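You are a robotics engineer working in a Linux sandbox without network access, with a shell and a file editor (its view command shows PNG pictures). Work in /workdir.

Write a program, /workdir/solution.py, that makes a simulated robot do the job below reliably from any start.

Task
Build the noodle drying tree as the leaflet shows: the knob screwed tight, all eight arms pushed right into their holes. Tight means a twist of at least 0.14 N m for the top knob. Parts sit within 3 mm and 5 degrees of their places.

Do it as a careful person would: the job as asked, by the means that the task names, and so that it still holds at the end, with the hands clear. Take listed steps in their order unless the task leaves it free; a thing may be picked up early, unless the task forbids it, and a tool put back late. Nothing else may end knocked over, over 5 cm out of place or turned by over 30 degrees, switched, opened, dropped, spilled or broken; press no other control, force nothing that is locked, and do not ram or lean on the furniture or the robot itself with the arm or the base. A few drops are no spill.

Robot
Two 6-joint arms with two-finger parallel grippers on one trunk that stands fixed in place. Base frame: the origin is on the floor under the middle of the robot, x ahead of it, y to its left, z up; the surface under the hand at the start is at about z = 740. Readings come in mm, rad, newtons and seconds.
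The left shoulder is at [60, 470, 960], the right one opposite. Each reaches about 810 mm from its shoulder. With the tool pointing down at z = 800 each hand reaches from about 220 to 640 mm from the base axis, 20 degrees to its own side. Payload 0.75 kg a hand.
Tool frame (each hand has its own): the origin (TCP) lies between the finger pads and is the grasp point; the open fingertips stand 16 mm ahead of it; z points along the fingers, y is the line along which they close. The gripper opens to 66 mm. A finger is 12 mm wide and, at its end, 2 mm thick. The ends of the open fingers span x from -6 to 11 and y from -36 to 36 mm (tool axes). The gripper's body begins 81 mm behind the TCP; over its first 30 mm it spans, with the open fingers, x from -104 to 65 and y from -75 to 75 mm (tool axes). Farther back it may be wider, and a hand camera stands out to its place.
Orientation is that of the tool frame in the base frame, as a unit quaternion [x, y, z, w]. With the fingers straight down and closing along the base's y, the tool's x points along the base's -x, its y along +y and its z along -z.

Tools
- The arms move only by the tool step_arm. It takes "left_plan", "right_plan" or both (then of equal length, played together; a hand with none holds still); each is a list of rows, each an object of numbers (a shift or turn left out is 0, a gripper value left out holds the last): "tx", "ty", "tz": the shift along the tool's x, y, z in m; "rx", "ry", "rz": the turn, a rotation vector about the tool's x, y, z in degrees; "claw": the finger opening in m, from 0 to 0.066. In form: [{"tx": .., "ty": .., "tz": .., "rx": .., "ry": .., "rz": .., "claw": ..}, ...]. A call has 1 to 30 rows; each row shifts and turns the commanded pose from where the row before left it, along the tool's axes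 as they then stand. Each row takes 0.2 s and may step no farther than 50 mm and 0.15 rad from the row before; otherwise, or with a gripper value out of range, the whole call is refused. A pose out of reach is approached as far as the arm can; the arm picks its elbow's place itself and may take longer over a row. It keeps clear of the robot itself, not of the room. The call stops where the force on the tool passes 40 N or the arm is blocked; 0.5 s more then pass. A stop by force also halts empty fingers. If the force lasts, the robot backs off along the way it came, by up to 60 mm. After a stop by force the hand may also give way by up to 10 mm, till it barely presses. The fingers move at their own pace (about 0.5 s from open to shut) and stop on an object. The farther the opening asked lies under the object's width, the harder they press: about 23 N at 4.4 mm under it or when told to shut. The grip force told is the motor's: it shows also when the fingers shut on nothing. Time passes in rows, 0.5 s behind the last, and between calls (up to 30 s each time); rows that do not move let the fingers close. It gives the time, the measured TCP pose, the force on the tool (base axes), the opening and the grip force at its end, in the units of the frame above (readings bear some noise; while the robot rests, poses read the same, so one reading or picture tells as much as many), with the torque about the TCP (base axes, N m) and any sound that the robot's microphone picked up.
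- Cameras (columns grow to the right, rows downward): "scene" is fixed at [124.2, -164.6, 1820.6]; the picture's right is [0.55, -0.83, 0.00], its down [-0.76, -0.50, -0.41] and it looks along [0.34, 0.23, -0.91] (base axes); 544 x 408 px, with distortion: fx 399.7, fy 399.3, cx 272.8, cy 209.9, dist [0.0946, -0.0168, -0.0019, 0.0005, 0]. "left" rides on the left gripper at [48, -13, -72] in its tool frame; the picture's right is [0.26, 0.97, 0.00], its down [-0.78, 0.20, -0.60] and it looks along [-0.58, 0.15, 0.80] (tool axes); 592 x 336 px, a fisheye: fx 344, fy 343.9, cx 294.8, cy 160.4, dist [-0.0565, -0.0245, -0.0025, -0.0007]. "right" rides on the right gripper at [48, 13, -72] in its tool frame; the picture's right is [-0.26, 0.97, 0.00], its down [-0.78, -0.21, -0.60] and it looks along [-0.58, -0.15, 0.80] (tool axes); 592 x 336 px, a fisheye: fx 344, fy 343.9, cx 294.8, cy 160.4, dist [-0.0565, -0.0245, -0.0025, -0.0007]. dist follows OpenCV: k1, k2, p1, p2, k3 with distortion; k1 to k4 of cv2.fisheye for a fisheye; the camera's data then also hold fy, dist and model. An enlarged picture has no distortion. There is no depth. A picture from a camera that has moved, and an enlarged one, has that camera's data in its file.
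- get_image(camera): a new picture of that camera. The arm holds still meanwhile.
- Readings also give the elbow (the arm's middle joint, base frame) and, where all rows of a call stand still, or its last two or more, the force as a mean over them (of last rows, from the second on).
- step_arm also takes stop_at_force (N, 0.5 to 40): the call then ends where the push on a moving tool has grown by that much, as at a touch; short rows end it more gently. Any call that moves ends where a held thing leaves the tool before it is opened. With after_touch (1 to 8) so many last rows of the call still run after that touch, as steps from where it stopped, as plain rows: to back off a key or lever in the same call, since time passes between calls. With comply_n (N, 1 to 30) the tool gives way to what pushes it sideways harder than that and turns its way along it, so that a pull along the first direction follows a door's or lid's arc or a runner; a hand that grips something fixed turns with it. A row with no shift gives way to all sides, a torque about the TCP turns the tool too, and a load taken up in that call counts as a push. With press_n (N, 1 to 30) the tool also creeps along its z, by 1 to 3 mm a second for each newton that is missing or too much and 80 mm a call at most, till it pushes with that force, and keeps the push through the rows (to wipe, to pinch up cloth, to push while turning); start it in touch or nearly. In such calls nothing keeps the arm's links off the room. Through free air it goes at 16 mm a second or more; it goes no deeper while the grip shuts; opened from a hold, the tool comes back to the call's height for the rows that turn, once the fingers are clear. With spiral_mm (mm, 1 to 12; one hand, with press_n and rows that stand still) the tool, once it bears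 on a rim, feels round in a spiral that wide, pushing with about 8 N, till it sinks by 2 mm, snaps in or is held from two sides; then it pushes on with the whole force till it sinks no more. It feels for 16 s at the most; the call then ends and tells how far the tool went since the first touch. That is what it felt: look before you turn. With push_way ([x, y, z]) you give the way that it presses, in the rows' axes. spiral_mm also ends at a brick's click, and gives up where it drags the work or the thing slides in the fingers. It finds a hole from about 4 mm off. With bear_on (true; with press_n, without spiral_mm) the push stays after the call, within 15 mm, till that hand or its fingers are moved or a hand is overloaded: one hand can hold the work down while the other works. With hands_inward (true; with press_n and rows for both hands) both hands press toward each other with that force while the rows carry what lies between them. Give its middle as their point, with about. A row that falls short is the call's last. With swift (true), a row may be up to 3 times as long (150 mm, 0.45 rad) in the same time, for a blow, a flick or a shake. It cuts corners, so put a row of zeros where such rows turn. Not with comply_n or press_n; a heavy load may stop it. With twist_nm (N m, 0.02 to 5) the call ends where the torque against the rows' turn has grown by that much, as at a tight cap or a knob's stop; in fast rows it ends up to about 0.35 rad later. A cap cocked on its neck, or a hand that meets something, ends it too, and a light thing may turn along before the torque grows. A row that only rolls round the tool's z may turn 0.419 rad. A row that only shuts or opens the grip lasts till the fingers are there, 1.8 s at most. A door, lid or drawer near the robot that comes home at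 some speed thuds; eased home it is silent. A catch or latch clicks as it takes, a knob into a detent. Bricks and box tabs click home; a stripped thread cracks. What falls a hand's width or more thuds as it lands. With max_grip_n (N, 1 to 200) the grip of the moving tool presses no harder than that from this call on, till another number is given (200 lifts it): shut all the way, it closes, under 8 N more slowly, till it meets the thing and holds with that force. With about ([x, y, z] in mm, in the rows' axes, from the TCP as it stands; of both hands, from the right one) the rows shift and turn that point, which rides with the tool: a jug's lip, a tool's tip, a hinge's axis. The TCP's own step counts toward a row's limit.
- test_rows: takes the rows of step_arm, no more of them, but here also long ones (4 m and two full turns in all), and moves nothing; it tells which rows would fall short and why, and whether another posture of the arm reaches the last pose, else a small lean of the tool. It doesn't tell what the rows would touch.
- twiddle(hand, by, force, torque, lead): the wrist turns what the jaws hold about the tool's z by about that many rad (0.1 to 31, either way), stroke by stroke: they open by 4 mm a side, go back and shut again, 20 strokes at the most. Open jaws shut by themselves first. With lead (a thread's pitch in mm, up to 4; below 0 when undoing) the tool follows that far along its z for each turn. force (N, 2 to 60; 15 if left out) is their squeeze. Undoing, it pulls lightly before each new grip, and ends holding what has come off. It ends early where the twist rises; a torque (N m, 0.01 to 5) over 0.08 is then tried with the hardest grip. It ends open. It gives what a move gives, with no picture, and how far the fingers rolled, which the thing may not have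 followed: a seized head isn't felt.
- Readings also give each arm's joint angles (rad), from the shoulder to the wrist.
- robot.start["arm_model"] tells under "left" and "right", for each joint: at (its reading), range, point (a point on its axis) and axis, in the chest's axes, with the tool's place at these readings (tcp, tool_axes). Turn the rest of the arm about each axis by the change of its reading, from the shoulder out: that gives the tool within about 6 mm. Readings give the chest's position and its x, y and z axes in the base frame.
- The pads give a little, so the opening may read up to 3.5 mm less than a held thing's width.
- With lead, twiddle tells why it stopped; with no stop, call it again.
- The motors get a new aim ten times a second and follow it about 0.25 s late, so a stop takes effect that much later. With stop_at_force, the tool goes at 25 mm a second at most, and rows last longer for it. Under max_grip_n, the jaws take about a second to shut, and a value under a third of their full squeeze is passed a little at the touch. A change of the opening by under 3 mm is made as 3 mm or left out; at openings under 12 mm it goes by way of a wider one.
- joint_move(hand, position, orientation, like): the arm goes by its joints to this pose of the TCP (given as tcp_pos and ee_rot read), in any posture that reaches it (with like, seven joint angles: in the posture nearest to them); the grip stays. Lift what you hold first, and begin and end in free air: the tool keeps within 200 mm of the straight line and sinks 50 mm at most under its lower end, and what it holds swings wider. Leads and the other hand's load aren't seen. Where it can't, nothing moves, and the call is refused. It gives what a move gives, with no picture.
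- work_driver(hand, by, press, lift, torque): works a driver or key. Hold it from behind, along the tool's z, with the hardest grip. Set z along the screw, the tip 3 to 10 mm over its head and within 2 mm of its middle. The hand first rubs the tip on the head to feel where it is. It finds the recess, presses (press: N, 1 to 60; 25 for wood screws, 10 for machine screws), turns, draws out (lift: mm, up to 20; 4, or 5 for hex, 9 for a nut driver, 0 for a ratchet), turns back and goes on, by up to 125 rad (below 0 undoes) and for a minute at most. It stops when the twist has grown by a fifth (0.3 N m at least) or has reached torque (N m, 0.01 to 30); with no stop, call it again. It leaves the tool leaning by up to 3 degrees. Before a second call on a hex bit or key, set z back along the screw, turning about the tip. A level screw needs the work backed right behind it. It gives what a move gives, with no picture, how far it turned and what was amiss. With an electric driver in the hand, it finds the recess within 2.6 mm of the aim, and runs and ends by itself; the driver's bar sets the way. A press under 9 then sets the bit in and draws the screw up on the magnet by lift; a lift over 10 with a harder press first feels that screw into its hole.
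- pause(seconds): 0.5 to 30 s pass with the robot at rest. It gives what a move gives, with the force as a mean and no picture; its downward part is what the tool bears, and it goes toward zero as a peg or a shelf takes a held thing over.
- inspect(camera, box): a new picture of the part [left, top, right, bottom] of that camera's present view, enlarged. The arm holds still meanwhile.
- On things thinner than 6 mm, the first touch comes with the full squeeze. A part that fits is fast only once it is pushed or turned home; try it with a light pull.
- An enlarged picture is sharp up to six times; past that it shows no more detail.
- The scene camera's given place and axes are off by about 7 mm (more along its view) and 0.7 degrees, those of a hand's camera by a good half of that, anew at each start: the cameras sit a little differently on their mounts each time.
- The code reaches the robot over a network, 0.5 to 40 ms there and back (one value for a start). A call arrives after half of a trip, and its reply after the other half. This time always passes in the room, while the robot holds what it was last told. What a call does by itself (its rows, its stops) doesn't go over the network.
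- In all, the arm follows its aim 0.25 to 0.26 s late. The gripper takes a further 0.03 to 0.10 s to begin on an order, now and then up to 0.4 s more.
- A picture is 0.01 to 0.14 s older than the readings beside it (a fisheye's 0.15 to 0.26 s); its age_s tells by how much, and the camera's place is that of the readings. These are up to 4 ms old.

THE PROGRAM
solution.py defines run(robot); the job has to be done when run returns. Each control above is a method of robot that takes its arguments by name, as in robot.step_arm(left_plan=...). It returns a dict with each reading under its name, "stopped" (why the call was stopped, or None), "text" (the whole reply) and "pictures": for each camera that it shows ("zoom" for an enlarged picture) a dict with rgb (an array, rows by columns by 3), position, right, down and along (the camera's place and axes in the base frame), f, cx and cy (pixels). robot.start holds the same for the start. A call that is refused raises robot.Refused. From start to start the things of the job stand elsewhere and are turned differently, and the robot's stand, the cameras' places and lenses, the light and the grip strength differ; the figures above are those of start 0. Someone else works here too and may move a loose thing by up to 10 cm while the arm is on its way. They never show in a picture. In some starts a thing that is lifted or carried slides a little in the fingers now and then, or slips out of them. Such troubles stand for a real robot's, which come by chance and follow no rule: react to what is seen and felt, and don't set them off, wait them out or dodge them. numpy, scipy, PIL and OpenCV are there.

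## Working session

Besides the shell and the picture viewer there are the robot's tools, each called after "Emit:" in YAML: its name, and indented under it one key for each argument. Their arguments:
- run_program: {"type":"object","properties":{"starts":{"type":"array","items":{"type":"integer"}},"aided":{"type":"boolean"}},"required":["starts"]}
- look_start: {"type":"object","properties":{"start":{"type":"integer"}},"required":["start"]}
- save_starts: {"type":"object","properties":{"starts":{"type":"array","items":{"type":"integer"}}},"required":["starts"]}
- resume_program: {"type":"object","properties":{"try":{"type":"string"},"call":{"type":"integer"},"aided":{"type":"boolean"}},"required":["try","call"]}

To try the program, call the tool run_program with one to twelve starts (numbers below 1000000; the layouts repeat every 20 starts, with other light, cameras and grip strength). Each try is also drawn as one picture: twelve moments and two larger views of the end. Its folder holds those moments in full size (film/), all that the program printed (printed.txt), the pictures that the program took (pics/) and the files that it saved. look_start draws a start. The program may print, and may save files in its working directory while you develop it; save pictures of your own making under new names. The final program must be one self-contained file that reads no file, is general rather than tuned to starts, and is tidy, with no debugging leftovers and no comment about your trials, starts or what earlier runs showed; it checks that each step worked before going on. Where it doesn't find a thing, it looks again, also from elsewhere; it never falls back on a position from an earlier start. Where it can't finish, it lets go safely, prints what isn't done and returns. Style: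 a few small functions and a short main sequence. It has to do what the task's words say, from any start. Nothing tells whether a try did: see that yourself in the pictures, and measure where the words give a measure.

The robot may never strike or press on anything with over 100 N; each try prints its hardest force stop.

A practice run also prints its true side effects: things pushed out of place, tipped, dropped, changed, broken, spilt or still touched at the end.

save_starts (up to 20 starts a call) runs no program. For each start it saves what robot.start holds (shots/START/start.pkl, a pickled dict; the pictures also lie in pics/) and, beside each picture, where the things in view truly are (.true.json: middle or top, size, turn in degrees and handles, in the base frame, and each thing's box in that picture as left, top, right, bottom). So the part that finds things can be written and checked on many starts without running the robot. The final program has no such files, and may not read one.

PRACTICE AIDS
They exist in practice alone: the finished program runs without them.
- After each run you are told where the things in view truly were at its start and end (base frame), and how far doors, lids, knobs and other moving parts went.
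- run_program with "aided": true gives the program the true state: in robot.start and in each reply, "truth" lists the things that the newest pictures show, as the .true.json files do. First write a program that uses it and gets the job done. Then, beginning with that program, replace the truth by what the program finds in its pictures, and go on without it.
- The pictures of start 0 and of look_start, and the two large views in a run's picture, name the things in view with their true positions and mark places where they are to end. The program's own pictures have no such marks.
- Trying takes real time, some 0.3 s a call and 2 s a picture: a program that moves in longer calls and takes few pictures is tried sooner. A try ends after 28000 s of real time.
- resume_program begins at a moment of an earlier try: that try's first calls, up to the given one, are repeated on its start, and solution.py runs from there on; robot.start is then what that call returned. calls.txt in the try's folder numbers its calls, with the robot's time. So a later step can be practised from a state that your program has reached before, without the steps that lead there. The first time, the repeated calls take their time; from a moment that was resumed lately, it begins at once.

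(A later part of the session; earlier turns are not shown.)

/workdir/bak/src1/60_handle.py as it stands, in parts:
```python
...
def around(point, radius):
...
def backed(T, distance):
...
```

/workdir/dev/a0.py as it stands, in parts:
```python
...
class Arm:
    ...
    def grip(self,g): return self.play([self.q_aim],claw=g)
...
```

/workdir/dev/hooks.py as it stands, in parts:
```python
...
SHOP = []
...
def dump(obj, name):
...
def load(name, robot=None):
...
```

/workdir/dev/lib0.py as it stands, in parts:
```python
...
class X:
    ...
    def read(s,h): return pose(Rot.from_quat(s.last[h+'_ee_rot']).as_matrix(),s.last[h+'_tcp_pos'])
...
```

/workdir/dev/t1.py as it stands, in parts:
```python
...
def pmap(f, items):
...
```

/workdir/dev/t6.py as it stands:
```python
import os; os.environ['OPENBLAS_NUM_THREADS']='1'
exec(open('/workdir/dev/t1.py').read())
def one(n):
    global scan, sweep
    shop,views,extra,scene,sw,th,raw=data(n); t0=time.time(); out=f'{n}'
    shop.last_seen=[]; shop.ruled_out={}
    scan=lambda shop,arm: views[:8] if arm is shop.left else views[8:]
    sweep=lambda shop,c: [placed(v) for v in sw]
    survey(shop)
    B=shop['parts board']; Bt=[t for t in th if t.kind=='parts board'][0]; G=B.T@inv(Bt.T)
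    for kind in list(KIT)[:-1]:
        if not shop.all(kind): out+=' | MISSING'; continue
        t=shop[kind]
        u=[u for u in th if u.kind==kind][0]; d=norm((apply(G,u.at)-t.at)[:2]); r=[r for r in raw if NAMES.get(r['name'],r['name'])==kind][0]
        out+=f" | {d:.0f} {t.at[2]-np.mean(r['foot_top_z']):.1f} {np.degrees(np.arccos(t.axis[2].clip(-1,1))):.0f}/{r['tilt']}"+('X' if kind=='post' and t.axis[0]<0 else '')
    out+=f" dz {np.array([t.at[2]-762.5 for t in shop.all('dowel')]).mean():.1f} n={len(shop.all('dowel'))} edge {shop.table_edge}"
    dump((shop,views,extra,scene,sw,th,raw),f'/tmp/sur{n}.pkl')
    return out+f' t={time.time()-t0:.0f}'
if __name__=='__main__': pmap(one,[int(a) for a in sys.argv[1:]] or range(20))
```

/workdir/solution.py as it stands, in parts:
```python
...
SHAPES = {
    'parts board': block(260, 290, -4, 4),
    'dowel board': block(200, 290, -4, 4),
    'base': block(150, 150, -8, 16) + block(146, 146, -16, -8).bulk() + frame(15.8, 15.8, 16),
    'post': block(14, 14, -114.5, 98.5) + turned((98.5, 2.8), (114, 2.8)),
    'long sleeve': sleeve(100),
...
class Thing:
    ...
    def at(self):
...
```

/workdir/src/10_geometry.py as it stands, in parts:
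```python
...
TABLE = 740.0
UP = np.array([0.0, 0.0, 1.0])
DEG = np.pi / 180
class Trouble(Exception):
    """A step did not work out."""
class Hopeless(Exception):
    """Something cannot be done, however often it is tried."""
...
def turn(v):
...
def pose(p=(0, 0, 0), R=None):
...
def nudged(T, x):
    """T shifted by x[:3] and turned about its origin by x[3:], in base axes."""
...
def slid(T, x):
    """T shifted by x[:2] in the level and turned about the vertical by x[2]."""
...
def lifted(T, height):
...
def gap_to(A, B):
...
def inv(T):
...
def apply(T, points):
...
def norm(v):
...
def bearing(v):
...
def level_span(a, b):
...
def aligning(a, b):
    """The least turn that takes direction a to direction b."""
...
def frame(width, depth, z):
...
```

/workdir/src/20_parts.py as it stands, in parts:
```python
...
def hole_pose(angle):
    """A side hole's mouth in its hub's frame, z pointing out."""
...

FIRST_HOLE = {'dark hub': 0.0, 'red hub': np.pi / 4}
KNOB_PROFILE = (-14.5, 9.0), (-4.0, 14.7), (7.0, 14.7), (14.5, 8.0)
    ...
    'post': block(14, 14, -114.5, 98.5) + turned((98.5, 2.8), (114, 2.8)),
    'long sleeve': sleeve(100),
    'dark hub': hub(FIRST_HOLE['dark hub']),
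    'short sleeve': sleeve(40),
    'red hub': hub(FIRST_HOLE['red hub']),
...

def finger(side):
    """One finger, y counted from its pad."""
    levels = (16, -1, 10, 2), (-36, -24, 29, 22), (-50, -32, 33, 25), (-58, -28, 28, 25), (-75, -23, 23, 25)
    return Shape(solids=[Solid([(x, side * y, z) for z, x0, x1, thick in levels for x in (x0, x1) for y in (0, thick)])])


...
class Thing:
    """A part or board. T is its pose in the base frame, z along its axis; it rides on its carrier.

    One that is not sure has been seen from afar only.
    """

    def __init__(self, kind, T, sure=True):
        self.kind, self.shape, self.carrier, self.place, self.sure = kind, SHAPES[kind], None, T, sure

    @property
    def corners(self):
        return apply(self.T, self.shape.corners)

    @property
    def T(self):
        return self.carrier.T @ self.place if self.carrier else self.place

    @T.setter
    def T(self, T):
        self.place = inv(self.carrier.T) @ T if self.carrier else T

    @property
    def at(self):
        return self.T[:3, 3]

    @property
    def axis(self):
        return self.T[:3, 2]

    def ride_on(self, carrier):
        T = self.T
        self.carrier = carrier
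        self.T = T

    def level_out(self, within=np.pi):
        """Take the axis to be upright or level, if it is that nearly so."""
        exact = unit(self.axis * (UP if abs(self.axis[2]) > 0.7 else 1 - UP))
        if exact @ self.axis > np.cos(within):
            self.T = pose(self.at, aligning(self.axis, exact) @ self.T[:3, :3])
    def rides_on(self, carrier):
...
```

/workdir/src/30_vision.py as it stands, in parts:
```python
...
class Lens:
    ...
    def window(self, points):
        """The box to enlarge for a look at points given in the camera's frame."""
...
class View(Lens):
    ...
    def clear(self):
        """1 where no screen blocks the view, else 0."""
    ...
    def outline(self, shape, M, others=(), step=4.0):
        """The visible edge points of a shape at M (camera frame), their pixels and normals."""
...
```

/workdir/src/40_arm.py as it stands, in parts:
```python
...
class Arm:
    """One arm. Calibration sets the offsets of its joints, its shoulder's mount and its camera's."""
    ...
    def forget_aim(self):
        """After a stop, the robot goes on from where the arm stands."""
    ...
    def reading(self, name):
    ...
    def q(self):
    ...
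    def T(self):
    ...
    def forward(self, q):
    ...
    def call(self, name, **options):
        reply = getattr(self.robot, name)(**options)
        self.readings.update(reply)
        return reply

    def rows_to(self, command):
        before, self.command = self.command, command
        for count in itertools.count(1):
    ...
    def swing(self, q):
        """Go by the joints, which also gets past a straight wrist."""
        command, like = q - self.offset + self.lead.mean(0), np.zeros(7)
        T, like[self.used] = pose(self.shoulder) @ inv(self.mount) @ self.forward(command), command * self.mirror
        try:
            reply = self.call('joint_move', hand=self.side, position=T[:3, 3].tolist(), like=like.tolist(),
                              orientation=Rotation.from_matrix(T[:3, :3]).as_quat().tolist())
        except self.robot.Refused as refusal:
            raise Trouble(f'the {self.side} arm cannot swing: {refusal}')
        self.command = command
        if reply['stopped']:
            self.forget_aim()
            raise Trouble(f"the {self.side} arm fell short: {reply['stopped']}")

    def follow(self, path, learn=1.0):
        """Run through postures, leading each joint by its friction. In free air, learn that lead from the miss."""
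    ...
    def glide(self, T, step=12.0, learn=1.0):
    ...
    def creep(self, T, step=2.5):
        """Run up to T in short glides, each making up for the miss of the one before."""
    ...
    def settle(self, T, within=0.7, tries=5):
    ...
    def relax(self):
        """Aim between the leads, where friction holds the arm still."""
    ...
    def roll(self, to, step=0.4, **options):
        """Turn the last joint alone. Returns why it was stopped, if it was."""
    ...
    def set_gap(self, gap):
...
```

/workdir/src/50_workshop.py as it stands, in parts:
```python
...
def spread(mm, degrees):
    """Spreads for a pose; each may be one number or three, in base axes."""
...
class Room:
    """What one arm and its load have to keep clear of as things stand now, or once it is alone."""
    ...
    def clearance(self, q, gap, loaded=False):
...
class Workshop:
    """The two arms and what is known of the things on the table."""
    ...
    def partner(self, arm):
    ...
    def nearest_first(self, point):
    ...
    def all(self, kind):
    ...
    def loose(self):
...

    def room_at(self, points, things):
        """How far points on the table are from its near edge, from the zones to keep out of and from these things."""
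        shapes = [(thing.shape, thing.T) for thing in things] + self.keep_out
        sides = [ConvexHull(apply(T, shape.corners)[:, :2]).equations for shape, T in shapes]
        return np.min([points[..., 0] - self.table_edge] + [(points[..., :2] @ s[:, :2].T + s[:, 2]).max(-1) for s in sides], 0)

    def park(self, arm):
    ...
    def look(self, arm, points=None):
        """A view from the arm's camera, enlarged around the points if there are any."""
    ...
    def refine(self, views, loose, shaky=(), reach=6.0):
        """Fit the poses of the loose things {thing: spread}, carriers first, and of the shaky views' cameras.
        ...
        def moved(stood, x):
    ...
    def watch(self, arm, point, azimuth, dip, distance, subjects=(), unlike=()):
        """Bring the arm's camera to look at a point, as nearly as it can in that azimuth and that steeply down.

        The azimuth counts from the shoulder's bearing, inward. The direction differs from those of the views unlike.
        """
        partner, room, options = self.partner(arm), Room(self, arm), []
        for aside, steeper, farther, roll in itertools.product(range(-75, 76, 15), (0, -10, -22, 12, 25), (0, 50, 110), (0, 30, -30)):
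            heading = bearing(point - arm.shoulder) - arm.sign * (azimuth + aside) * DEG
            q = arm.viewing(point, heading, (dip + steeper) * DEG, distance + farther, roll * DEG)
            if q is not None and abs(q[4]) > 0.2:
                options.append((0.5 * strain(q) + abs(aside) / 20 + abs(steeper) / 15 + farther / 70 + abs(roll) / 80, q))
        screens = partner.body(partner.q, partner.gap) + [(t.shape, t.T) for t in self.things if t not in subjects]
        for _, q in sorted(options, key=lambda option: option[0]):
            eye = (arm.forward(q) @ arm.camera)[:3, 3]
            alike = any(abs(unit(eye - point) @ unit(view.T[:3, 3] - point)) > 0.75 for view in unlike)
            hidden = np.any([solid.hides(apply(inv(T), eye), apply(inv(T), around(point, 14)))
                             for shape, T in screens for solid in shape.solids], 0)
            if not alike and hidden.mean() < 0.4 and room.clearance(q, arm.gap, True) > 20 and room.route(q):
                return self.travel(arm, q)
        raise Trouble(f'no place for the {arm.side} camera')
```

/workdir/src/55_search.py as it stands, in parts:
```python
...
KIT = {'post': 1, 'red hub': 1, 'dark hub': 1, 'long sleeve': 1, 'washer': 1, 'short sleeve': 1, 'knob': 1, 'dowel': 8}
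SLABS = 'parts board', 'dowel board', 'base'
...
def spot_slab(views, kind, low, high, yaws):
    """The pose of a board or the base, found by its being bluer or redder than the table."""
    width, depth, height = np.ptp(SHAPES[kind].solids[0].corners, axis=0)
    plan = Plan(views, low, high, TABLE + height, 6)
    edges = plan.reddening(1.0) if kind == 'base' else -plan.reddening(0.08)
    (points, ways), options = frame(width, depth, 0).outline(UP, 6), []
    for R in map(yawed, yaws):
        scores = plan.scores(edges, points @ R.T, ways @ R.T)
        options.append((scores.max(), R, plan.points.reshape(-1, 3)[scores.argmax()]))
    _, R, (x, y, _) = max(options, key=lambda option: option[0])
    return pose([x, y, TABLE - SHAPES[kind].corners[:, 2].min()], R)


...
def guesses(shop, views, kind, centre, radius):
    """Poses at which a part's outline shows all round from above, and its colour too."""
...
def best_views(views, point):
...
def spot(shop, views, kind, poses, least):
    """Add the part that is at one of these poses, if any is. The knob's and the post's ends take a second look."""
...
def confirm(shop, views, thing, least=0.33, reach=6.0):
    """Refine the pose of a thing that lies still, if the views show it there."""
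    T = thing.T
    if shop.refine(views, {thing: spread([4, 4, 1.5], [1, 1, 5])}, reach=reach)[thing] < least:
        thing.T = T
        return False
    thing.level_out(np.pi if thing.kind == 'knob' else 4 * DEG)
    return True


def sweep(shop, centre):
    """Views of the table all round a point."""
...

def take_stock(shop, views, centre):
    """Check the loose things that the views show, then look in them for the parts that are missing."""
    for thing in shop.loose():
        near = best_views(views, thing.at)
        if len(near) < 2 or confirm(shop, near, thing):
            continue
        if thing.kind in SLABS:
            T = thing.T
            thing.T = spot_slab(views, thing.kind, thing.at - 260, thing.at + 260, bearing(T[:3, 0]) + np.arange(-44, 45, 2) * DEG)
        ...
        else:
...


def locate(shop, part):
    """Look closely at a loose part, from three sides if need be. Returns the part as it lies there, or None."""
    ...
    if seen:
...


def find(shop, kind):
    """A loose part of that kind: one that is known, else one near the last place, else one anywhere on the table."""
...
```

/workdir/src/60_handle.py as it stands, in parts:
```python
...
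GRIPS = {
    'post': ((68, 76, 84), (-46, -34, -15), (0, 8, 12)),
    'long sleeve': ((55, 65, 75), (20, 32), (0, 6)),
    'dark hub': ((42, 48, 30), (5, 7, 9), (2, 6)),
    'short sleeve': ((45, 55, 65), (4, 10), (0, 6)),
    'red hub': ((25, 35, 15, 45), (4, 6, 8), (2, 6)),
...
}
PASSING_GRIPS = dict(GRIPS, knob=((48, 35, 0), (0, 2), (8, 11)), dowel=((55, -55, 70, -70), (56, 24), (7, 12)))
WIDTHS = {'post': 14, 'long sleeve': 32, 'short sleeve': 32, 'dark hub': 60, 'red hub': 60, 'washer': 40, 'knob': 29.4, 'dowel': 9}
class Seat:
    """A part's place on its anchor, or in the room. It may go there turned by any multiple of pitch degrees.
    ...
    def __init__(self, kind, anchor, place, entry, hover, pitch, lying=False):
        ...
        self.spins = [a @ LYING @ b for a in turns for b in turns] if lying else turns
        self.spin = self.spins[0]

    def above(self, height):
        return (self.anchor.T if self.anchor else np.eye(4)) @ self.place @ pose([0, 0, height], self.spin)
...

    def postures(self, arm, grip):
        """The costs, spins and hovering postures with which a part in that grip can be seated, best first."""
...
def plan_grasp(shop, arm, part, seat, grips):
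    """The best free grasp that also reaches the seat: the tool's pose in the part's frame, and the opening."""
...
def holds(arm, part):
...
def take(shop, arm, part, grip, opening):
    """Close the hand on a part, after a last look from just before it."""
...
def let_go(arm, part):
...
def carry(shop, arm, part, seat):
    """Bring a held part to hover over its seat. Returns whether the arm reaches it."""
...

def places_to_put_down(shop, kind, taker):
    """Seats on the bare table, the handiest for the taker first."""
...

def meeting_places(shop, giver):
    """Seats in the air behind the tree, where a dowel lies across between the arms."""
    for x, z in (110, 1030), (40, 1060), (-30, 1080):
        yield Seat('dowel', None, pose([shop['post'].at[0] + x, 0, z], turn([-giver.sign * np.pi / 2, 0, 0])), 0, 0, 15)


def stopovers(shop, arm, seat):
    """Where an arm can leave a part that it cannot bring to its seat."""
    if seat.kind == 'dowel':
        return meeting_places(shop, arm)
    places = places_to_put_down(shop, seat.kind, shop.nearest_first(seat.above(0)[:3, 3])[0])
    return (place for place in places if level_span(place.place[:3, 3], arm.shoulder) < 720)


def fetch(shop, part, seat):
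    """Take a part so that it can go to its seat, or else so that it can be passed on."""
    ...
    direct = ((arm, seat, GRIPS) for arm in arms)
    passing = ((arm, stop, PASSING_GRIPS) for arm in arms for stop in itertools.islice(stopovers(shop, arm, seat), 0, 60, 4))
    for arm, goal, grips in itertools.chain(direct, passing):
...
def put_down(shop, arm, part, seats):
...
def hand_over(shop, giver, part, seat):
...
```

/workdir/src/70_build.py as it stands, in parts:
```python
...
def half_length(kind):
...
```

```bash
cd /workdir && (python3 dev/t6.py > /tmp/t6.log 2>&1 &) ; cp -r src bak/src2 && cat dev/lib.py && python3 - <<'EOF'
import re
p='/workdir/src/60_handle.py'
s=open(p).read()
old=s[s.index("def places_to_put_down"):s.index("def meeting_places")]
new='''def places_to_put_down(shop, arm, kind, taker):
    """Seats on the bare table within the arm's reach, the handiest for the taker first."""
    shape = SHAPES[kind]
    points = np.array([(x, y, TABLE) for x in range(260, 700, 40) for y in range(-500, 560, 40)])
    room = shop.room_at(points, [t for t in shop.things if not isinstance(t.carrier, Arm)]) - shape.solids[0].radius
    cost = np.maximum(level_span(points, taker.shoulder), 480) - 2 * np.minimum(room, 30)
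    best = [points[k] for k in np.argsort(cost) if room[k] > 12 and level_span(points[k], arm.shoulder) < 680][:12]
    upright = [Seat(kind, None, pose(point + half_length(kind) * UP), 0, 25, 15) for point in best]
    lying = [Seat(kind, None, pose(point + shape.corners[:, 0].max() * UP), 0, 25, 45, lying=True) for point in best]
    return lying if kind in ('post', 'dowel') else upright + lying * (kind == 'knob')


'''
s=s.replace(old,new)
old=s[s.index("def meeting_places"):s.index("def fetch")]
new='''def meeting_places(shop, giver):
    """Seats in the air behind the tree, where a dowel lies across between the arms."""
    across = turn([-giver.sign * np.pi / 2, 0, 0])
    return [Seat('dowel', None, pose([shop['post'].at[0] + x, 0, z], across), 0, 0, 15) for x, z in ((110, 1030), (40, 1060), (-30, 1080))]


def stopovers(shop, arm, seat):
    """Where an arm can leave a part that it cannot bring to its seat."""
    if seat.kind == 'dowel':
        return meeting_places(shop, arm)
    return places_to_put_down(shop, arm, seat.kind, shop.nearest_first(seat.above(0)[:3, 3])[0])


'''
s=s.replace(old,new)
s=s.replace("for stop in itertools.islice(stopovers(shop, arm, seat), 0, 60, 4))","for stop in stopovers(shop, arm, seat))")
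s=s.replace("PASSING_GRIPS = dict(GRIPS, knob=((48, 35, 0), (0, 2), (8, 11))","PASSING_GRIPS = dict(GRIPS, knob=((48, 35, 0, 135), (0, 2), (8, 11))")
s=s.replace('''        self.spin = self.spins[0]

''','''        self.spin, self.fastened = self.spins[0], kind != 'knob'

''')
s=s.replace('''    def postures(self, arm, grip):''','''    def follow(self, part):
        """Settle on the spin nearest to the part's own."""
        own = self.spin.T @ self.above(0)[:3, :3].T @ part.T[:3, :3]
        self.spin = max(self.spins, key=lambda spin: np.trace(spin.T @ self.spin @ self.spin @ own))

    def postures(self, arm, grip):''')
open(p,'w').write(s)
EOF
```

```text
import glob,sys,pickle,json,os
for _f in sorted(glob.glob('/workdir/src/*.py')): exec(compile(open(_f).read(),_f,'exec'))
sys.path.insert(0,'/workdir/dev')
from mont import mont
np.set_printoptions(precision=2,suppress=True,linewidth=170)
def shot(n): return pickle.load(open(f'/workdir/shots/{n}/start.pkl','rb'))
def rect(v,x=(150,1000),y=(-700,750),z=740,res=3):
    X,Y=np.meshgrid(np.arange(x[1],x[0],-res),np.arange(y[1],y[0],-res),indexing='ij')
    p=v.pixels_of(np.stack([X,Y,0*X+z],-1)).astype(np.float32)
    im=cv2.remap(v.picture['rgb'][:,:,::-1].copy(),p,None,cv2.INTER_CUBIC)
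    for a in range(200,x[1],100):
        for b in range(-700,y[1],100): cv2.circle(im,(int((y[1]-b)/res),int((x[1]-a)/res)),2 if (b==0 or a==500) else 1,(255,0,0),-1)
    return im
exec(compile(open('/workdir/dev/hooks.py').read(),'hooks','exec'))
```

```bash
cd /workdir && python3 - <<'EOF'
p='/workdir/src/60_handle.py'
s=open(p).read()
old=s[s.index("    def above(self, height):"):s.index("    def postures(self, arm, grip):")]
new='''    @property
    def T(self):
        return self.anchor.T @ self.place if self.anchor else self.place

    def above(self, height):
        return self.T @ pose([0, 0, height], self.spin)

    def tool(self, part, height):
        return self.above(height) @ inv(part.place)

    def height(self, part):
        return (inv(self.T) @ part.T)[2, 3]

    def engages(self, part):
        """Whether the part is in line with the seat, and no higher than where it hovers."""
        offset = inv(self.T) @ part.T
        return norm(offset[:2, 3]) < 12 and -8 < offset[2, 3] < self.hover + 8 and offset[2, 2] > 0.95

    def take_spin_of(self, part):
        self.spin = max(self.spins, key=lambda spin: np.sum(self.T[:3, :3] @ spin * part.T[:3, :3]))

'''
s=s.replace(old,new)
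s=s.replace("shop.nearest_first(seat.above(0)[:3, 3])","shop.nearest_first(seat.T[:3, 3])")
open(p,'w').write(s)
p='/workdir/src/20_parts.py'
s=open(p).read()
s=s.replace('''def finger(side):''','''def half_length(kind):
    return -SHAPES[kind].corners[:, 2].min()


def finger(side):''')
open(p,'w').write(s)
p='/workdir/src/55_search.py'
s=open(p).read()
s=s.replace("TABLE - SHAPES[kind].corners[:, 2].min()], R)","TABLE + half_length(kind)], R)")
old=s[s.index("def take_stock"):s.index("def locate")]
new='''def follow_up(shop, views, slab):
    """Find a board or the base again after it has been moved. Returns whether the views show it."""
    T = slab.T
    slab.T = spot_slab(views, slab.kind, slab.at - 260, slab.at + 260, bearing(T[:3, 0]) + np.arange(-44, 45, 2) * DEG)
    found = confirm(shop, views, slab)
    slab.T = slab.T if found else T
    return found


def take_stock(shop, views, centre):
    """Check the loose things that the views show, then look in them for the parts that are missing."""
    for thing in shop.loose():
        near = best_views(views, thing.at)
        if len(near) < 2 or confirm(shop, near, thing):
            continue
        if thing.kind in SLABS:
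            follow_up(shop, views, thing)
        else:
            shop.things.remove(thing)
    for kind, count in KIT.items():
        for _ in range(count - len(shop.all(kind))):
            spot(shop, views, kind, guesses(shop, views, kind, centre, 270), 0.35)


def locate_base(shop):
    """Look at the base, and search for it if it is not there."""
    base = shop['base']
    arm = min(shop.nearest_first(base.at), key=lambda arm: shop.load(arm) is not None)
    shop.park(shop.partner(arm))
    shop.watch(arm, base.at, 0, 55, 330, shop.things)
    if not confirm(shop, [shop.look(arm, base.corners)], base, 0.5, 10) and not follow_up(shop, sweep(shop, base.at), base):
        raise Trouble('the base is not seen')


'''
s=s.replace(old,new)
open(p,'w').write(s)
p='/workdir/src/50_workshop.py'
s=open(p).read()
s=s.replace('''    def room_at(self''','''    def load(self, arm):
        return next((thing for thing in self.things if thing.carrier is arm), None)

    def room_at(self''')
open(p,'w').write(s)
p='/workdir/src/40_arm.py'
s=open(p).read()
s=s.replace('''        reply = getattr(self.robot, name)(**options)
        self.readings''','''        try:
            reply = getattr(self.robot, name)(**options)
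        except self.robot.Refused as refusal:
            self.forget_aim()
            raise Trouble(f'the {self.side} arm refused: {refusal}')
        self.readings''')
old=s[s.index("        try:\n            reply = self.call('joint_move'"):s.index("        self.command = command\n        if reply['stopped']")]
new='''        reply = self.call('joint_move', hand=self.side, position=T[:3, 3].tolist(), like=like.tolist(),
                          orientation=Rotation.from_matrix(T[:3, :3]).as_quat().tolist())
'''
s=s.replace(old,new)
open(p,'w').write(s)
EOF
cat > src/70_build.py <<'EOF'


# ---------------------------------------------------------------- seating a part

# For each part of the stack: the heights on the post of its middle and of where it enters, and its pitch.
STACK = {'long sleeve': (-40.5, 98.5, 15), 'dark hub': (21.5, 98.5, 90), 'short sleeve': (53.5, 98.5, 15),
         'red hub': (85.5, 98.5, 90), 'washer': (103.0, 114.5, 15), 'knob': (121.5, 114.5, 15)}
STUD_TOP, HOLE_DEPTH, THREAD_PITCH, STROKE, TIGHT = 114.5, 18.0, 1.0, 2.8, 0.2
# How far each part can shift and turn on what carries it, from the post outward.
PLAY = {'long sleeve': spread([1, 1, 0], 0), 'dark hub': spread(0, [0, 0, 1]), 'short sleeve': spread([1, 1, 0], 0),
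        'red hub': spread(0, [0, 0, 1]), 'washer': spread([0.5, 0.5, 0], 0), 'knob': spread([0, 0, 0.5], 0), 'dowel': spread(0, 0)}


def post_seat(shop):
    return Seat('post', shop['base'], pose([0, 0, half_length('post') - 8]), 24, 32, 90)


def stack_seat(shop, kind):
    middle, entry, pitch = STACK[kind]
    foot = middle - half_length(kind)
    return Seat(kind, shop['post'], pose([0, 0, middle]), entry - foot, STUD_TOP + 6 - foot, pitch)


def dowel_seats(shop, hub):
    """A hub's four seats, the far ones first."""
    holes = [hole_pose(FIRST_HOLE[hub] + k * np.pi / 2) for k in range(4)]
    seats = [Seat('dowel', shop[hub], backed(hole, HOLE_DEPTH - half_length('dowel')), HOLE_DEPTH, HOLE_DEPTH + 18, 15) for hole in holes]
    return sorted(seats, key=lambda seat: -seat.T[0, 3])


def play_of_tree(shop, shift):
    """How far the tree may have moved as a whole, and its parts on it."""
    post = next((thing for thing in shop.all('post') if thing.carrier is shop['base']), None)
    if post is None:
        return {shop['base']: spread([shift, shift, 1], [0.2, 0.2, 2])}
    post.level_out()
    riders = {thing: play for kind, play in PLAY.items() for thing in shop.all(kind) if thing.rides_on(post)}
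    return {post: spread([shift, shift, 1], [0.3, 0.3, 2]), **riders}


def measure(shop, views, part, play, shaky=()):
    """Fit a part and the tree to the views; if they are not where they were expected, search wider."""
    stood = {thing: thing.place for thing in shop.things}
    for scale in (1, 3):
        found = shop.refine(views, {**play_of_tree(shop, 3 * scale), part: play * scale}, shaky, 6 * scale)
        if found.pop(part) > 0.3 and max(found.values()) > 0.3:
            return
        for thing, place in stood.items():
            thing.place = place
    raise Trouble(f'the {part.kind} or the tree is not seen where it should be')


def outlook(part):
    """A part's leading end, and the points to have in view while it goes in."""
    end = part.at - half_length(part.kind) * part.axis
    return end, np.vstack([around(end, 50), part.corners[norm(part.corners - end) < 160]])


def sight(shop, arm, part):
    """Measure a held part against the tree, with the other hand's camera from two sides. Returns its last view."""
    observer, (end, points), views = shop.partner(arm), outlook(part), []
    arm.relax()
    for azimuth, dip, distance in ((25, 50, 240), (-25, 15, 240)) if part.kind == 'dowel' else ((45, 20, 200), (-25, 20, 200)):
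        shop.watch(observer, end, azimuth, dip, distance, [part, *shop.all('post'), shop['base']], views)
        views.append(shop.look(observer, points))
    measure(shop, views + [shop.look(arm)], part, spread(3, 3), views)
    if part.kind == 'knob':
        part.T = pose(part.at, aligning(part.axis, -arm.T[:3, 2]) @ part.T[:3, :3])
    return views[-1]


def height_seen(shop, part, seat, view):
    """A held part's height over its seat, seen again from where the view was taken."""
    again = shop.look(view.arm, outlook(part)[1])
    again.T = view.T @ inv(view.told) @ again.told
    measure(shop, [again], part, spread(2, 2))
    return seat.height(part)


def enter(shop, arm, part, seat, view):
    """Start a held part into its seat. The knob catches on the stud by a light push."""
    arm.settle(seat.tool(part, seat.hover), 1.0, 3)
    arm.creep(seat.tool(part, seat.entry + 2))
    arm.glide(seat.tool(part, seat.entry - (3 if part.kind == 'knob' else 9)), 1.5, 0)
    if part.kind != 'knob' and height_seen(shop, part, seat, view) > seat.entry - 4:
        arm.glide(seat.tool(part, seat.hover), 4, 0)
        raise Trouble(f'the {part.kind} did not go in')


def push_home(shop, arm, part, seat, view):
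    for height in [*np.arange(seat.height(part) - 30, 8, -30), -2.5]:
        arm.glide(seat.tool(part, height), 2 if part.kind == 'dowel' else 5, 0)
    for beyond in (6, 12) * (part.kind == 'dowel'):
        if height_seen(shop, part, seat, view) < 1:
            break
        arm.glide(seat.tool(part, -beyond), 2, 0)


def screw_down(arm, knob):
    """Turn the knob stroke by stroke till it resists, then tighten it."""
    for _ in range(9):
        arm.relax()
        start, middle = arm.q[5], arm.T[:3, 3]
        if arm.roll(-STROKE, 0.25, twist_nm=TIGHT):
            break
        knob.ride_on(None)
        arm.set_gap(WIDTHS['knob'] + 11)
        arm.roll(STROKE)
        advance = THREAD_PITCH * (start + STROKE) / (2 * np.pi)
        knob.T = lifted(knob.T, -advance)
        arm.settle(pose(middle - advance * UP, arm.T[:3, :3]), 0.8, 3)
        arm.relax()
        arm.set_gap(0)
        knob.ride_on(arm)
        if not holds(arm, knob):
            raise Trouble('the knob is no longer between the fingers')
    else:
        raise Trouble('the knob does not get tight')
    arm.roll(arm.command[5] - 0.2, 0.03)
    twist = abs(arm.reading('moment')[2])
    arm.relax()
    arm.roll(arm.command[5] + 0.05, 0.03)
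    if twist < TIGHT:
        raise Trouble('the knob is not tight')


def seat_part(shop, arm, part, seat):
    """Put a held part in its seat and let go, or else pass it on."""
    if not seat.engages(part) and not carry(shop, arm, part, seat):
        return hand_over(shop, arm, part, seat) if part.kind == 'dowel' else put_down(shop, arm, part, stopovers(shop, arm, seat))
    seat.take_spin_of(part)
    view = sight(shop, arm, part)
    if seat.height(part) > seat.entry - 3:
        enter(shop, arm, part, seat, view)
    if part.kind == 'knob':
        screw_down(arm, part)
        seat.fastened = True
    else:
        push_home(shop, arm, part, seat, view)
    part.ride_on(seat.anchor)
    let_go(arm, part)


def is_seated(shop, part, seat):
    """Look at a part that has been let go in its seat."""
    arm, upright = shop.nearest_first(part.at)[0], part.kind != 'dowel'
    shop.park(shop.partner(arm))
    shop.watch(arm, part.at, 0, 25 if upright else 70, 200 + 1.2 * half_length(part.kind), [part, seat.anchor, *shop.all('post')])
    view = shop.look(arm, np.vstack([part.corners, around(seat.above(-half_length(part.kind))[:3, 3], 60)]))
    part.ride_on(None)
    part.T = seat.above(seat.height(part))
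    try:
        measure(shop, [view], part, spread([1, 1, 3], [1, 1, 2]) if upright else spread([3, 3, 0.5], [0.5, 0.5, 2]))
    except Trouble:
        shop.lose(part)
        raise
    part.ride_on(seat.anchor)
    return seat.fastened and seat.height(part) < 2.0


def mount(shop, seat):
    """Take the next step toward having a part in the seat. Returns whether it is there."""
    part = next((t for t in shop.all(seat.kind) if isinstance(t.carrier, Arm) or seat.engages(t)), None)
    if part is None:
        fetch(shop, find(shop, seat.kind), seat)
    elif isinstance(part.carrier, Arm):
        seat_part(shop, part.carrier, part, seat)
    elif is_seated(shop, part, seat):
        return True
    else:
        fetch(shop, part, seat)
    return False


# ---------------------------------------------------------------- the job

def work_spot(shop):
    """Where the base should stand for a hand to reach down on the knob, by a free straight way."""
    base = shop['base']
    others = [thing for thing in shop.things if thing is not base and not thing.rides_on(base)]
    rim = frame(150, 150, 0).outline(UP, 15)[0] @ base.T[:3, :3].T
    spots = base.at + np.array([(0, 0, 0)] + [(x, y, 0) for x in range(-280, 100, 10) for y in range(-280, 281, 10)])
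    left, right = (level_span(spots, arm.shoulder) for arm in (shop.left, shop.right))
    cramped = 30 - shop.room_at(spots[:, None] + rim, [t for t in others if t.kind in KIT]).min(1)
    cost = np.maximum(np.minimum(left, right + 30), 490) + 0.3 * np.maximum(left, right) + cramped.clip(0) + 3 * (335 - spots[:, 0]).clip(0)
    cost[0] -= 20
    free = shop.room_at(spots[:, None] + rim, others).min(1)
    for k in np.argsort(cost):
        if k == 0 or (free[k] > 8 and shop.room_at(np.linspace(base.at, spots[k], 15)[:, None] + rim, others).min() > min(free[0] - 1, 8)):
            return spots[k]


def move_tree(shop):
    """Drag the base by its post to the work spot. Returns whether it already stood there."""
    locate_base(shop)
    base, post = shop['base'], shop['post']
    goal = Seat('post', None, pose(work_spot(shop) - base.at) @ post.T, 0, 0, 360)
    if level_span(goal.T[:3, 3], post.at) < 1:
        return True
    for arm in shop.nearest_first(goal.T[:3, 3]):
        if grasp := plan_grasp(shop, arm, post, goal, GRIPS['post']):
            shop.park(shop.partner(arm))
            take(shop, arm, post, *grasp)
            start, target = arm.T, goal.tool(post, 0)
            post.ride_on(base)
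            try:
                arm.glide(target, 6, 0)
                arm.glide(nudged(target, gap_to(arm.T, target) * [1, 1, 0, 0, 0, 0]), 3, 0)
            finally:
                base.T = slid(base.T, gap_to(start, arm.T) * [1, 1, 0, 0, 0, 0])
                let_go(arm, post)
            return False
    raise Trouble('no hand can take the post')


def recover(shop, seat=None):
    """After trouble: note what has left a hand, and see whether the base has moved."""
    for arm in shop.left, shop.right:
        part = shop.load(arm)
        if part and not holds(arm, part):
            if seat and seat.engages(part) and seat.height(part) < seat.entry:
                part.ride_on(seat.anchor)
                part.T = part.T if part.kind in ('knob', 'dowel') else seat.above(0)
            else:
                shop.lose(part)
            let_go(arm, part)
    if shop.all('base'):
        locate_base(shop)


def persist(shop, step, *seat, tries=16):
    """Repeat a step till it reports that it is done."""
    for _ in range(tries):
        try:
            if step(shop, *seat):
                return
        except Trouble as trouble:
            print(f'Trying again: {trouble}.')
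            with suppress(Trouble):
                recover(shop, *seat)
    raise Hopeless('it did not work out in many tries')


def build(shop):
    """Build the tree in the leaflet's order, naming each step as it is done."""
    persist(shop, survey, tries=3)
    persist(shop, mount, post_seat(shop))
    yield 'post'
    persist(shop, move_tree, tries=6)
    for kind in STACK:
        persist(shop, mount, stack_seat(shop, kind))
        yield kind
    seats = [seat for hub in FIRST_HOLE for seat in dowel_seats(shop, hub)]
    for seat in seats:
        persist(shop, mount, seat)
        yield 'arm'
    for seat in seats:
        persist(shop, mount, seat)
    yield 'last check of the arms'


def clear_hands(shop):
    for arm in shop.left, shop.right:
        with suppress(Trouble):
            if part := shop.load(arm):
                put_down(shop, arm, part, places_to_put_down(shop, arm, part.kind, arm))
        with suppress(Trouble):
            shop.park(arm)


def run(robot):
    shop, to_do = Workshop(robot), ['post', *STACK, *['arm'] * 8, 'last check of the arms']
    try:
        for step in build(shop):
            to_do.remove(step)
    except Hopeless as reason:
        print(f'Stopped: {reason}. Not done: {", ".join(to_do)}.')
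    clear_hands(shop)
EOF
python3 - <<'EOF'
p='/workdir/src/50_workshop.py'
s=open(p).read()
s=s.replace('''    def room_at(self''','''    def lose(self, part):
        self.things.remove(part)
        self.last_seen = [part.at]

    def room_at(self''')
open(p,'w').write(s)
p='/workdir/src/57_survey.py'
s=open(p).read()
s=s.rstrip('\n')+"\n    return True\n"
open(p,'w').write(s)
EOF
dev/build.sh; cat /tmp/t6.log
```

```text
1667 solution.py
0 | 1 1.4 90/90 | 1 0.6 11/12 | 0 1.0 9/10 | 0 1.4 0/0 | 0 0.1 5/0 | 0 1.3 90/90 | 0 1.2 0/0 dz 0.8 n=8 edge 326.0 t=32
1 | 0 -0.3 90/90 | 1 -0.4 0/0 | 1 -0.3 0/0 | 0 0.8 0/0 | 1 -1.5 7/0 | 1 -0.1 0/0 | 0 -0.4 90/90 dz 0.5 n=8 edge 282.0 t=32
2 | 0 -0.6 90/90 | 0 -0.7 0/0 | 0 -0.4 0/0 | 1 1.3 0/0 | 0 -0.4 0/0 | 0 0.7 0/0 | 0 1.1 0/0 dz 0.7 n=8 edge 234.0 t=31
3 | 1 0.7 90/90 | 1 -0.3 0/0 | 0 -0.1 0/0 | 0 1.6 0/0 | 1 0.7 0/0 | 0 0.9 0/0 | 1 0.7 0/0 dz -0.3 n=8 edge 222.0 t=32
```

```bash
cd /workdir && python3 - <<'EOF'
p='/workdir/src/70_build.py'
s=open(p).read()
s=s.replace('''    part.ride_on(seat.anchor)
    return seat.fastened and seat.height(part) < 2.0
''','''    if seat.fastened and seat.height(part) < 2.0:
        part.ride_on(seat.anchor)
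    return part.carrier is seat.anchor
''')
open(p,'w').write(s)
EOF
cat > dev/dry.py <<'EOF'
# kinematic dry run of the build on the surveyed layouts
import os; os.environ['OPENBLAS_NUM_THREADS']='1'
exec(open('/workdir/dev/t1.py').read())
LOG=[]; V=int(os.environ.get('V',0))
def log(s):
    LOG.append(s)
    if V: print(s,flush=True)
Arm.q=property(lambda a:a._q); Arm.gap=property(lambda a:a._gap)
def _follow(a,path,learn=1.0):
    shop=SHOP[0]; shop.moves+=1; shop.rows+=len(path)
    if len(path)>0 and shop.check:
        room=Room(shop,a,[t for t in shop.things if level_span(t.at,a.forward(path[-1])[:3,3])<80 and abs(t.at[2]-a.forward(path[-1])[2,3])<80 and t.kind in KIT or level_span(t.at,a.T[:3,3])<80 and abs(t.at[2]-a.T[2,3])<80 and t.kind in KIT])
        c=min(room.clearance(q,a.gap) for q in list(path[::3])+[path[-1]])
        if c<0.5: log(f'!clear {a.side} {c:.1f} in {[f.name for f in traceback.extract_stack()[-5:-1]]}')
    a._q=path[-1]
Arm.follow=_follow
def _swing(a,q): a._q=q; SHOP[0].swings+=1
Arm.swing=_swing; Arm.relax=lambda a:None
def _roll(a,to,step=0.4,**o):
    a._q=np.r_[a._q[:5],to]; a.command=a._q
    if o: SHOP[0].strokes+=1; return SHOP[0].strokes>6
Arm.roll=_roll
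def _gap(a,g):
    if g==0:
        t=min((t for t in SHOP[0].things if t.kind in KIT),key=lambda t:t.shape.distance(apply(inv(t.T),[a.T[:3,3]+5*a.T[:3,2]])))
        g=WIDTHS[t.kind]-1.5
    a._gap=min(g,66)
Arm.set_gap=_gap
Arm.reading=lambda a,n:np.array([0,0,0.3])
class FV: pass
def _look(shop,arm,points=None):
    v=FV(); v.arm=arm; v.T=v.told=arm.T@arm.camera; shop.looks+=1
    if points is not None: Lens(arm.picture).window(apply(inv(v.T),points))
    return v
Workshop.look=_look
Workshop.refine=lambda shop,views,loose,shaky=(),reach=6.0:{t:1.0 for t in loose}
def spot(shop,views,kind,poses,least):
    t=Thing(kind,poses[0]); shop.things.append(t); return t
def guesses(*a): return []
def survey(shop): return True
_take,_put,_hand,_ws=take,put_down,hand_over,work_spot
def take(shop,arm,part,grip,opening):
    log(f'take {part.kind} {arm.side} lean {np.degrees(np.arccos(-grip[2,2])):.0f} h {grip[2,3]:.0f} open {opening} cpu {time.process_time():.0f}'); shop.takes.append(arm.side[0]+part.kind[:2]); return _take(shop,arm,part,grip,opening)
def work_spot(shop):
    s=_ws(shop); log(f'spot {shop["base"].at} -> {s} L {level_span(s,shop.left.shoulder):.0f} R {level_span(s,shop.right.shoulder):.0f}'); return s
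def one(n):
    global print
    LOG.clear(); t0=time.process_time()
    shop=load(f'/tmp/sur{n}.pkl')[0]; SHOP[:]=[shop]
    shop.moves=shop.rows=shop.looks=shop.swings=shop.strokes=0; shop.check=True; shop.takes=[]
    for a in shop.left,shop.right: a._q=a.rest.copy(); a._gap=66.
    if os.environ.get('PRE'): exec(os.environ['PRE'])
    _print=print; print=lambda *a,**k: (LOG.append('!'+str(a[0])), V and _print(*a,**k))
    try:
        for step in build(shop): log('done '+step)
        clear_hands(shop)
    except Exception as e:
        LOG.append('!!'+(repr(e) if isinstance(e,Hopeless) else traceback.format_exc()))
    print=_print
    dump(shop,f'/tmp/dry{n}.pkl')
    import collections
    bad=collections.Counter(l for l in LOG if l[0]=='!')
    return f'{n}: cpu {time.process_time()-t0:.0f} moves {shop.moves} looks {shop.looks} swings {shop.swings} {" ".join(shop.takes)} last: {[l for l in LOG if l[:4]=="done"][-1:]}\n   '+[l for l in LOG+['spot'] if l[:4]=='spot'][0]+''.join(f'\n   {c}x {l}' for l,c in bad.items())
if __name__=='__main__': pmap(one,[int(a) for a in sys.argv[1:]] or range(20))
EOF
V=1 timeout 550 python3 dev/dry.py 4
```

```text
take post left lean 68 h -39 open 30.0 cpu 1
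done post
spot [479.42  85.37 755.95] -> [349.42  75.37 755.95] L 489 R 617
take post left lean 68 h -42 open 30.0 cpu 3
spot [349.42  75.37 755.95] -> [349.42  75.37 755.95] L 489 R 617
take long sleeve left lean 55 h 24 open 48.0 cpu 4
!clear left -13.5 in ['mount', 'seat_part', 'push_home', 'glide']
!clear left -26.0 in ['mount', 'seat_part', 'push_home', 'glide']
!clear left -35.4 in ['mount', 'seat_part', 'push_home', 'glide']
!clear left -40.0 in ['mount', 'seat_part', 'push_home', 'glide']
!clear left -39.1 in ['mount', 'seat_part', 'push_home', 'glide']
!clear left -39.9 in ['mount', 'seat_part', 'let_go', 'glide']
!clear right -21.4 in ['mount', 'is_seated', 'park', 'travel']
done long sleeve
take dark hub left lean 42 h 9 open 66.0 cpu 7
!clear left -4.5 in ['mount', 'seat_part', 'push_home', 'glide']
!clear left -10.7 in ['mount', 'seat_part', 'push_home', 'glide']
!clear left -18.8 in ['mount', 'seat_part', 'let_go', 'glide']
!clear right -20.3 in ['mount', 'is_seated', 'park', 'travel']
done dark hub
take short sleeve left lean 45 h 7 open 48.0 cpu 9
done short sleeve
take red hub left lean 25 h 11 open 66.0 cpu 12
done red hub
take washer left lean 20 h 15 open 56.0 cpu 14
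done washer
take knob left lean 0 h 10 open 45.4 cpu 15
done knob
take dowel right lean 55 h 24 open 25.0 cpu 17
take dowel left lean 60 h 27 open 25.0 cpu 18
done arm
take dowel right lean 60 h 20 open 25.0 cpu 19
done arm
take dowel right lean 55 h 67 open 25.0 cpu 20
take dowel left lean 60 h 20 open 25.0 cpu 21
done arm
take dowel right lean 75 h 17 open 25.0 cpu 23
done arm
take dowel right lean 75 h 26 open 25.0 cpu 24
done arm
take dowel right lean 70 h 31 open 25.0 cpu 26
take dowel left lean 60 h 20 open 25.0 cpu 26
done arm
take dowel right lean 75 h 17 open 25.0 cpu 28
done arm
4: cpu 30 moves 368 looks 128 swings 16 lpo lpo llo lda lsh lre lwa lkn rdo ldo rdo rdo ldo rdo rdo rdo ldo rdo last: ['done arm']
   spot [479.42  85.37 755.95] -> [349.42  75.37 755.95] L 489 R 617
   1x !take post left lean 68 h -39 open 30.0 cpu 1
   1x !done post
   1x !spot [479.42  85.37 755.95] -> [349.42  75.37 755.95] L 489 R 617
   1x !take post left lean 68 h -42 open 30.0 cpu 3
   1x !spot [349.42  75.37 755.95] -> [349.42  75.37 755.95] L 489 R 617
   1x !take long sleeve left lean 55 h 24 open 48.0 cpu 4
   1x !clear left -13.5 in ['mount', 'seat_part', 'push_home', 'glide']
   1x !!clear left -13.5 in ['mount', 'seat_part', 'push_home', 'glide']
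   1x !clear left -26.0 in ['mount', 'seat_part', 'push_home', 'glide']
   1x !!clear left -26.0 in ['mount', 'seat_part', 'push_home', 'glide']
   1x !clear left -35.4 in ['mount', 'seat_part', 'push_home', 'glide']
   1x !!clear left -35.4 in ['mount', 'seat_part', 'push_home', 'glide']
   1x !clear left -40.0 in ['mount', 'seat_part', 'push_home', 'glide']
   1x !!clear left -40.0 in ['mount', 'seat_part', 'push_home', 'glide']
   1x !clear left -39.1 in ['mount', 'seat_part', 'push_home', 'glide']
   1x !!clear left -39.1 in ['mount', 'seat_part', 'push_home', 'glide']
   1x !clear left -39.9 in ['mount', 'seat_part', 'let_go', 'glide']
   1x !!clear left -39.9 in ['mount', 'seat_part', 'let_go', 'glide']
   1x !clear right -21.4 in ['mount', 'is_seated', 'park', 'travel']
   1x !!clear right -21.4 in ['mount', 'is_seated', 'park', 'travel']
   1x !done long sleeve
   1x !take dark hub left lean 42 h 9 open 66.0 cpu 7
   1x !clear left -4.5 in ['mount', 'seat_part', 'push_home', 'glide']
   1x !!clear left -4.5 in ['mount', 'seat_part', 'push_home', 'glide']
   1x !clear left -10.7 in ['mount', 'seat_part', 'push_home', 'glide']
   1x !!clear left -10.7 in ['mount', 'seat_part', 'push_home', 'glide']
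   1x !clear left -18.8 in ['mount', 'seat_part', 'let_go', 'glide']
   1x !!clear left -18.8 in ['mount', 'seat_part', 'let_go', 'glide']
   1x !clear right -20.3 in ['mount', 'is_seated', 'park', 'travel']
   1x !!clear right -20.3 in ['mount', 'is_seated', 'park', 'travel']
   1x !done dark hub
   1x !take short sleeve left lean 45 h 7 open 48.0 cpu 9
   1x !done short sleeve
   1x !take red hub left lean 25 h 11 open 66.0 cpu 12
   1x !done red hub
   1x !take washer left lean 20 h 15 open 56.0 cpu 14
   1x !done washer
   1x !take knob left lean 0 h 10 open 45.4 cpu 15
   1x !done knob
   1x !take dowel right lean 55 h 24 open 25.0 cpu 17
   1x !take dowel left lean 60 h 27 open 25.0 cpu 18
   7x !done arm
   1x !take dowel right lean 60 h 20 open 25.0 cpu 19
   1x !take dowel right lean 55 h 67 open 25.0 cpu 20
   1x !take dowel left lean 60 h 20 open 25.0 cpu 21
   1x !take dowel right lean 75 h 17 open 25.0 cpu 23
   1x !take dowel right lean 75 h 26 open 25.0 cpu 24
   1x !take dowel right lean 70 h 31 open 25.0 cpu 26
   1x !take dowel left lean 60 h 20 open 25.0 cpu 26
   1x !take dowel right lean 75 h 17 open 25.0 cpu 28
   1x !!Traceback (most recent call last):
  File "/workdir/dev/dry.py", line 55, in one
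    for step in build(shop): log('done '+step)
                ~~~~~^^^^^^
  File "/workdir/src/70_build.py", line 256, in build
    persist(shop, mount, seat)
    ~~~~~~~^^^^^^^^^^^^^^^^^^^
  File "/workdir/src/70_build.py", line 236, in persist
    if step(shop, *seat):
       ~~~~^^^^^^^^^^^^^
  File "/workdir/src/70_build.py", line 166, in mount
    fetch(shop, find(shop, seat.kind), seat)
                ~~~~^^^^^^^^^^^^^^^^^
  File "/workdir/src/55_search.py", line 180, in find
    take_stock(shop, views, centre)
    ~~~~~~~~~~^^^^^^^^^^^^^^^^^^^^^
  File "/workdir/src/55_search.py", line 124, in take_stock
    near = best_views(views, thing.at)
  File "/workdir/src/55_search.py", line 64, in best_views
    return [view for view in sorted(views, key=merit, reverse=True)[:6] if merit(view)]
                             ~~~~~~^^^^^^^^^^^^^^^^^^^^^^^^^^^^^^^^
  File "/workdir/src/55_search.py", line 62, in merit
    pixel = view.pixels_of(point)
            ^^^^^^^^^^^^^^
AttributeError: 'FV' object has no attribute 'pixels_of'
```

```bash
cd /workdir && python3 - <<'EOF'
p='/workdir/src/70_build.py'
s=open(p).read()
old=s[s.index("def push_home"):s.index("def screw_down")]
new='''def push_in(shop, arm, dowel, seat, view):
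    """Push a dowel on, harder each time, till it is seen to be at the bottom of its hole."""
    for beyond in 2.5, 6, 12:
        arm.glide(seat.tool(dowel, -beyond), 2, 0)
        if height_seen(shop, dowel, seat, view) < 1:
            break


def lower(arm, part, seat):
    for height in [*np.arange(seat.height(part) - 30, 8, -30), -2.5]:
        arm.glide(seat.tool(part, height), 5, 0)


'''
s=s.replace(old,new)
s=s.replace('''    if part.kind == 'knob':
        screw_down(arm, part)
        seat.fastened = True
    else:
        push_home(shop, arm, part, seat, view)
''','''    if part.kind == 'dowel':
        push_in(shop, arm, part, seat, view)
    shop.park(view.arm)
    if part.kind == 'knob':
        screw_down(arm, part)
        seat.fastened = True
    elif part.kind != 'dowel':
        lower(arm, part, seat)
''')
open(p,'w').write(s)
p='/workdir/src/50_workshop.py'
s=open(p).read()
s=s.replace('''        for aside, steeper, farther, roll in itertools''','''        if held := self.load(partner):
            room.partner = np.r_[room.partner, room.partner - 40 * held.axis]
        for aside, steeper, farther, roll in itertools''')
s=s.replace('''The direction differs from those of the views unlike.
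''','''The direction differs from those of the views unlike.
        The other hand is left room to go on with a part that it holds.
''')
open(p,'w').write(s)
p='/workdir/dev/dry.py'
s=open(p).read()
s=s.replace("    if V: print(s,flush=True)","    if V: sys.stdout.write(s+'\\n')")
open(p,'w').write(s)
EOF
sleep 200; cat /tmp/t6.log | cut -c1-200
```

```text
0 | 1 1.4 90/90 | 1 0.6 11/12 | 0 1.0 9/10 | 0 1.4 0/0 | 0 0.1 5/0 | 0 1.3 90/90 | 0 1.2 0/0 dz 0.8 n=8 edge 326.0 t=32
1 | 0 -0.3 90/90 | 1 -0.4 0/0 | 1 -0.3 0/0 | 0 0.8 0/0 | 1 -1.5 7/0 | 1 -0.1 0/0 | 0 -0.4 90/90 dz 0.5 n=8 edge 282.0 t=32
2 | 0 -0.6 90/90 | 0 -0.7 0/0 | 0 -0.4 0/0 | 1 1.3 0/0 | 0 -0.4 0/0 | 0 0.7 0/0 | 0 1.1 0/0 dz 0.7 n=8 edge 234.0 t=31
3 | 1 0.7 90/90 | 1 -0.3 0/0 | 0 -0.1 0/0 | 0 1.6 0/0 | 1 0.7 0/0 | 0 0.9 0/0 | 1 0.7 0/0 dz -0.3 n=8 edge 222.0 t=32
4 | 1 1.8 90/90 | 0 -0.4 0/0 | 0 -0.8 0/0 | 0 1.6 0/0 | 0 1.0 0/0 | 1 0.6 0/0 | 0 1.5 0/0 dz -0.4 n=7 edge 230.0 t=34
5 | 1 0.6 90/90 | 1 -0.8 0/0 | 2 0.2 0/0 | 2 0.3 0/0 | 1 -0.3 0/0 | 2 0.7 0/0 | 2 1.3 0/0 dz 0.2 n=8 edge 278.0 t=31
6 | 0 -0.3 90/90 | 1 -0.9 0/0 | 1 -0.8 0/0 | 1 0.2 0/0 | 1 -2.0 8/0 | 3 -2.2 90/90 | 0 0.6 0/0 dz 1.3 n=8 edge 282.0 t=31
7 | 1 0.3 90/90 | 2 -0.7 16/15 | 2 -0.4 0/0 | 0 -0.1 0/0 | 1 -0.5 5/0 | 2 1.1 0/0 | 1 0.4 0/0 dz 0.2 n=8 edge 282.0 t=32
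8 | 1 -0.4 90/90 | 2 0.1 0/0 | 2 -0.3 0/0 | 2 0.5 0/0 | 1 -1.6 7/0 | 2 -1.5 0/0 | 3 1.2 0/0 dz -0.0 n=8 edge 286.0 t=43
9 | 1 0.7 90/90 | 1 -0.2 15/14 | 0 -0.6 0/0 | 0 0.5 0/0 | 0 -0.1 0/0 | 1 0.4 17/18 | 1 0.9 0/0 dz -0.4 n=8 edge 234.0 t=41
10 | 1 0.3 90/90 | 1 0.3 12/11 | 1 0.1 0/0 | 1 1.3 0/0 | 1 0.4 0/0 | 2 -0.7 0/0 | 1 1.0 0/0 dz 0.8 n=8 edge 234.0 t=29
11 | 1 0.4 90/90 | 2 0.2 0/0 | 2 -0.6 0/0 | 1 0.6 0/0 | 2 0.5 0/0 | 3 -0.3 0/0 | 2 0.6 0/0 dz 1.1 n=8 edge 182.0 t=29
12 | 1 0.8 90/90 | 1 -0.1 0/0 | 1 0.0 0/0 | 0 1.3 0/0 | 1 0.4 0/0 | 2 0.9 0/0 | 2 0.8 0/0 dz 0.9 n=8 edge 278.0 t=30
13 | 1 0.3 90/90 | 1 -0.2 0/0 | 1 0.3 0/0 | 2 2.1 0/0 | 1 0.6 0/0 | 1 1.2 0/0 | 1 0.6 0/0 dz 0.7 n=8 edge 282.0 t=29
14 | 0 1.1 90/90 | 1 -0.3 0/0 | 1 0.5 10/11 | 1 1.0 0/0 | 0 0.8 0/0 | 2 1.7 0/0 | 1 1.0 0/0 dz 0.4 n=8 edge 278.0 t=31
15 | 1 0.7 90/90 | 1 -0.6 0/0 | 1 -0.0 0/0 | 1 1.1 0/0 | 1 1.2 12/12 | 2 0.8 0/0 | 1 1.0 0/0 dz 0.8 n=8 edge 226.0 t=30
16 | 1 0.8 90/90 | 0 0.4 0/0 | 0 0.9 0/0 | 0 1.2 0/0 | 0 0.3 0/0 | 1 0.7 0/0 | 0 0.0 90/90 dz 0.4 n=8 edge 282.0 t=29
17 | 1 1.9 90/90 | 1 -0.0 0/0 | 1 1.2 11/12 | 1 1.4 0/0 | 11 -7.7 5/0 | 0 1.9 0/0 | 0 1.3 0/0 dz 0.9 n=8 edge 334.0 t=29
18 | 1 1.3 90/90 | 1 -0.7 0/0 | 2 0.2 0/0 | 1 0.9 0/0 | 1 0.3 17/16 | 1 0.9 0/0 | 1 1.8 0/0 dz 0.3 n=8 edge 270.0 t=30
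19 | 2 0.8 90/90 | 0 -0.0 0/0 | 0 -0.4 0/0 | 0 0.6 0/0 | 0 0.3 0/0 | 1 -0.3 0/0 | 0 0.4 0/0 dz 0.6 n=8 edge 226.0 t=30
```

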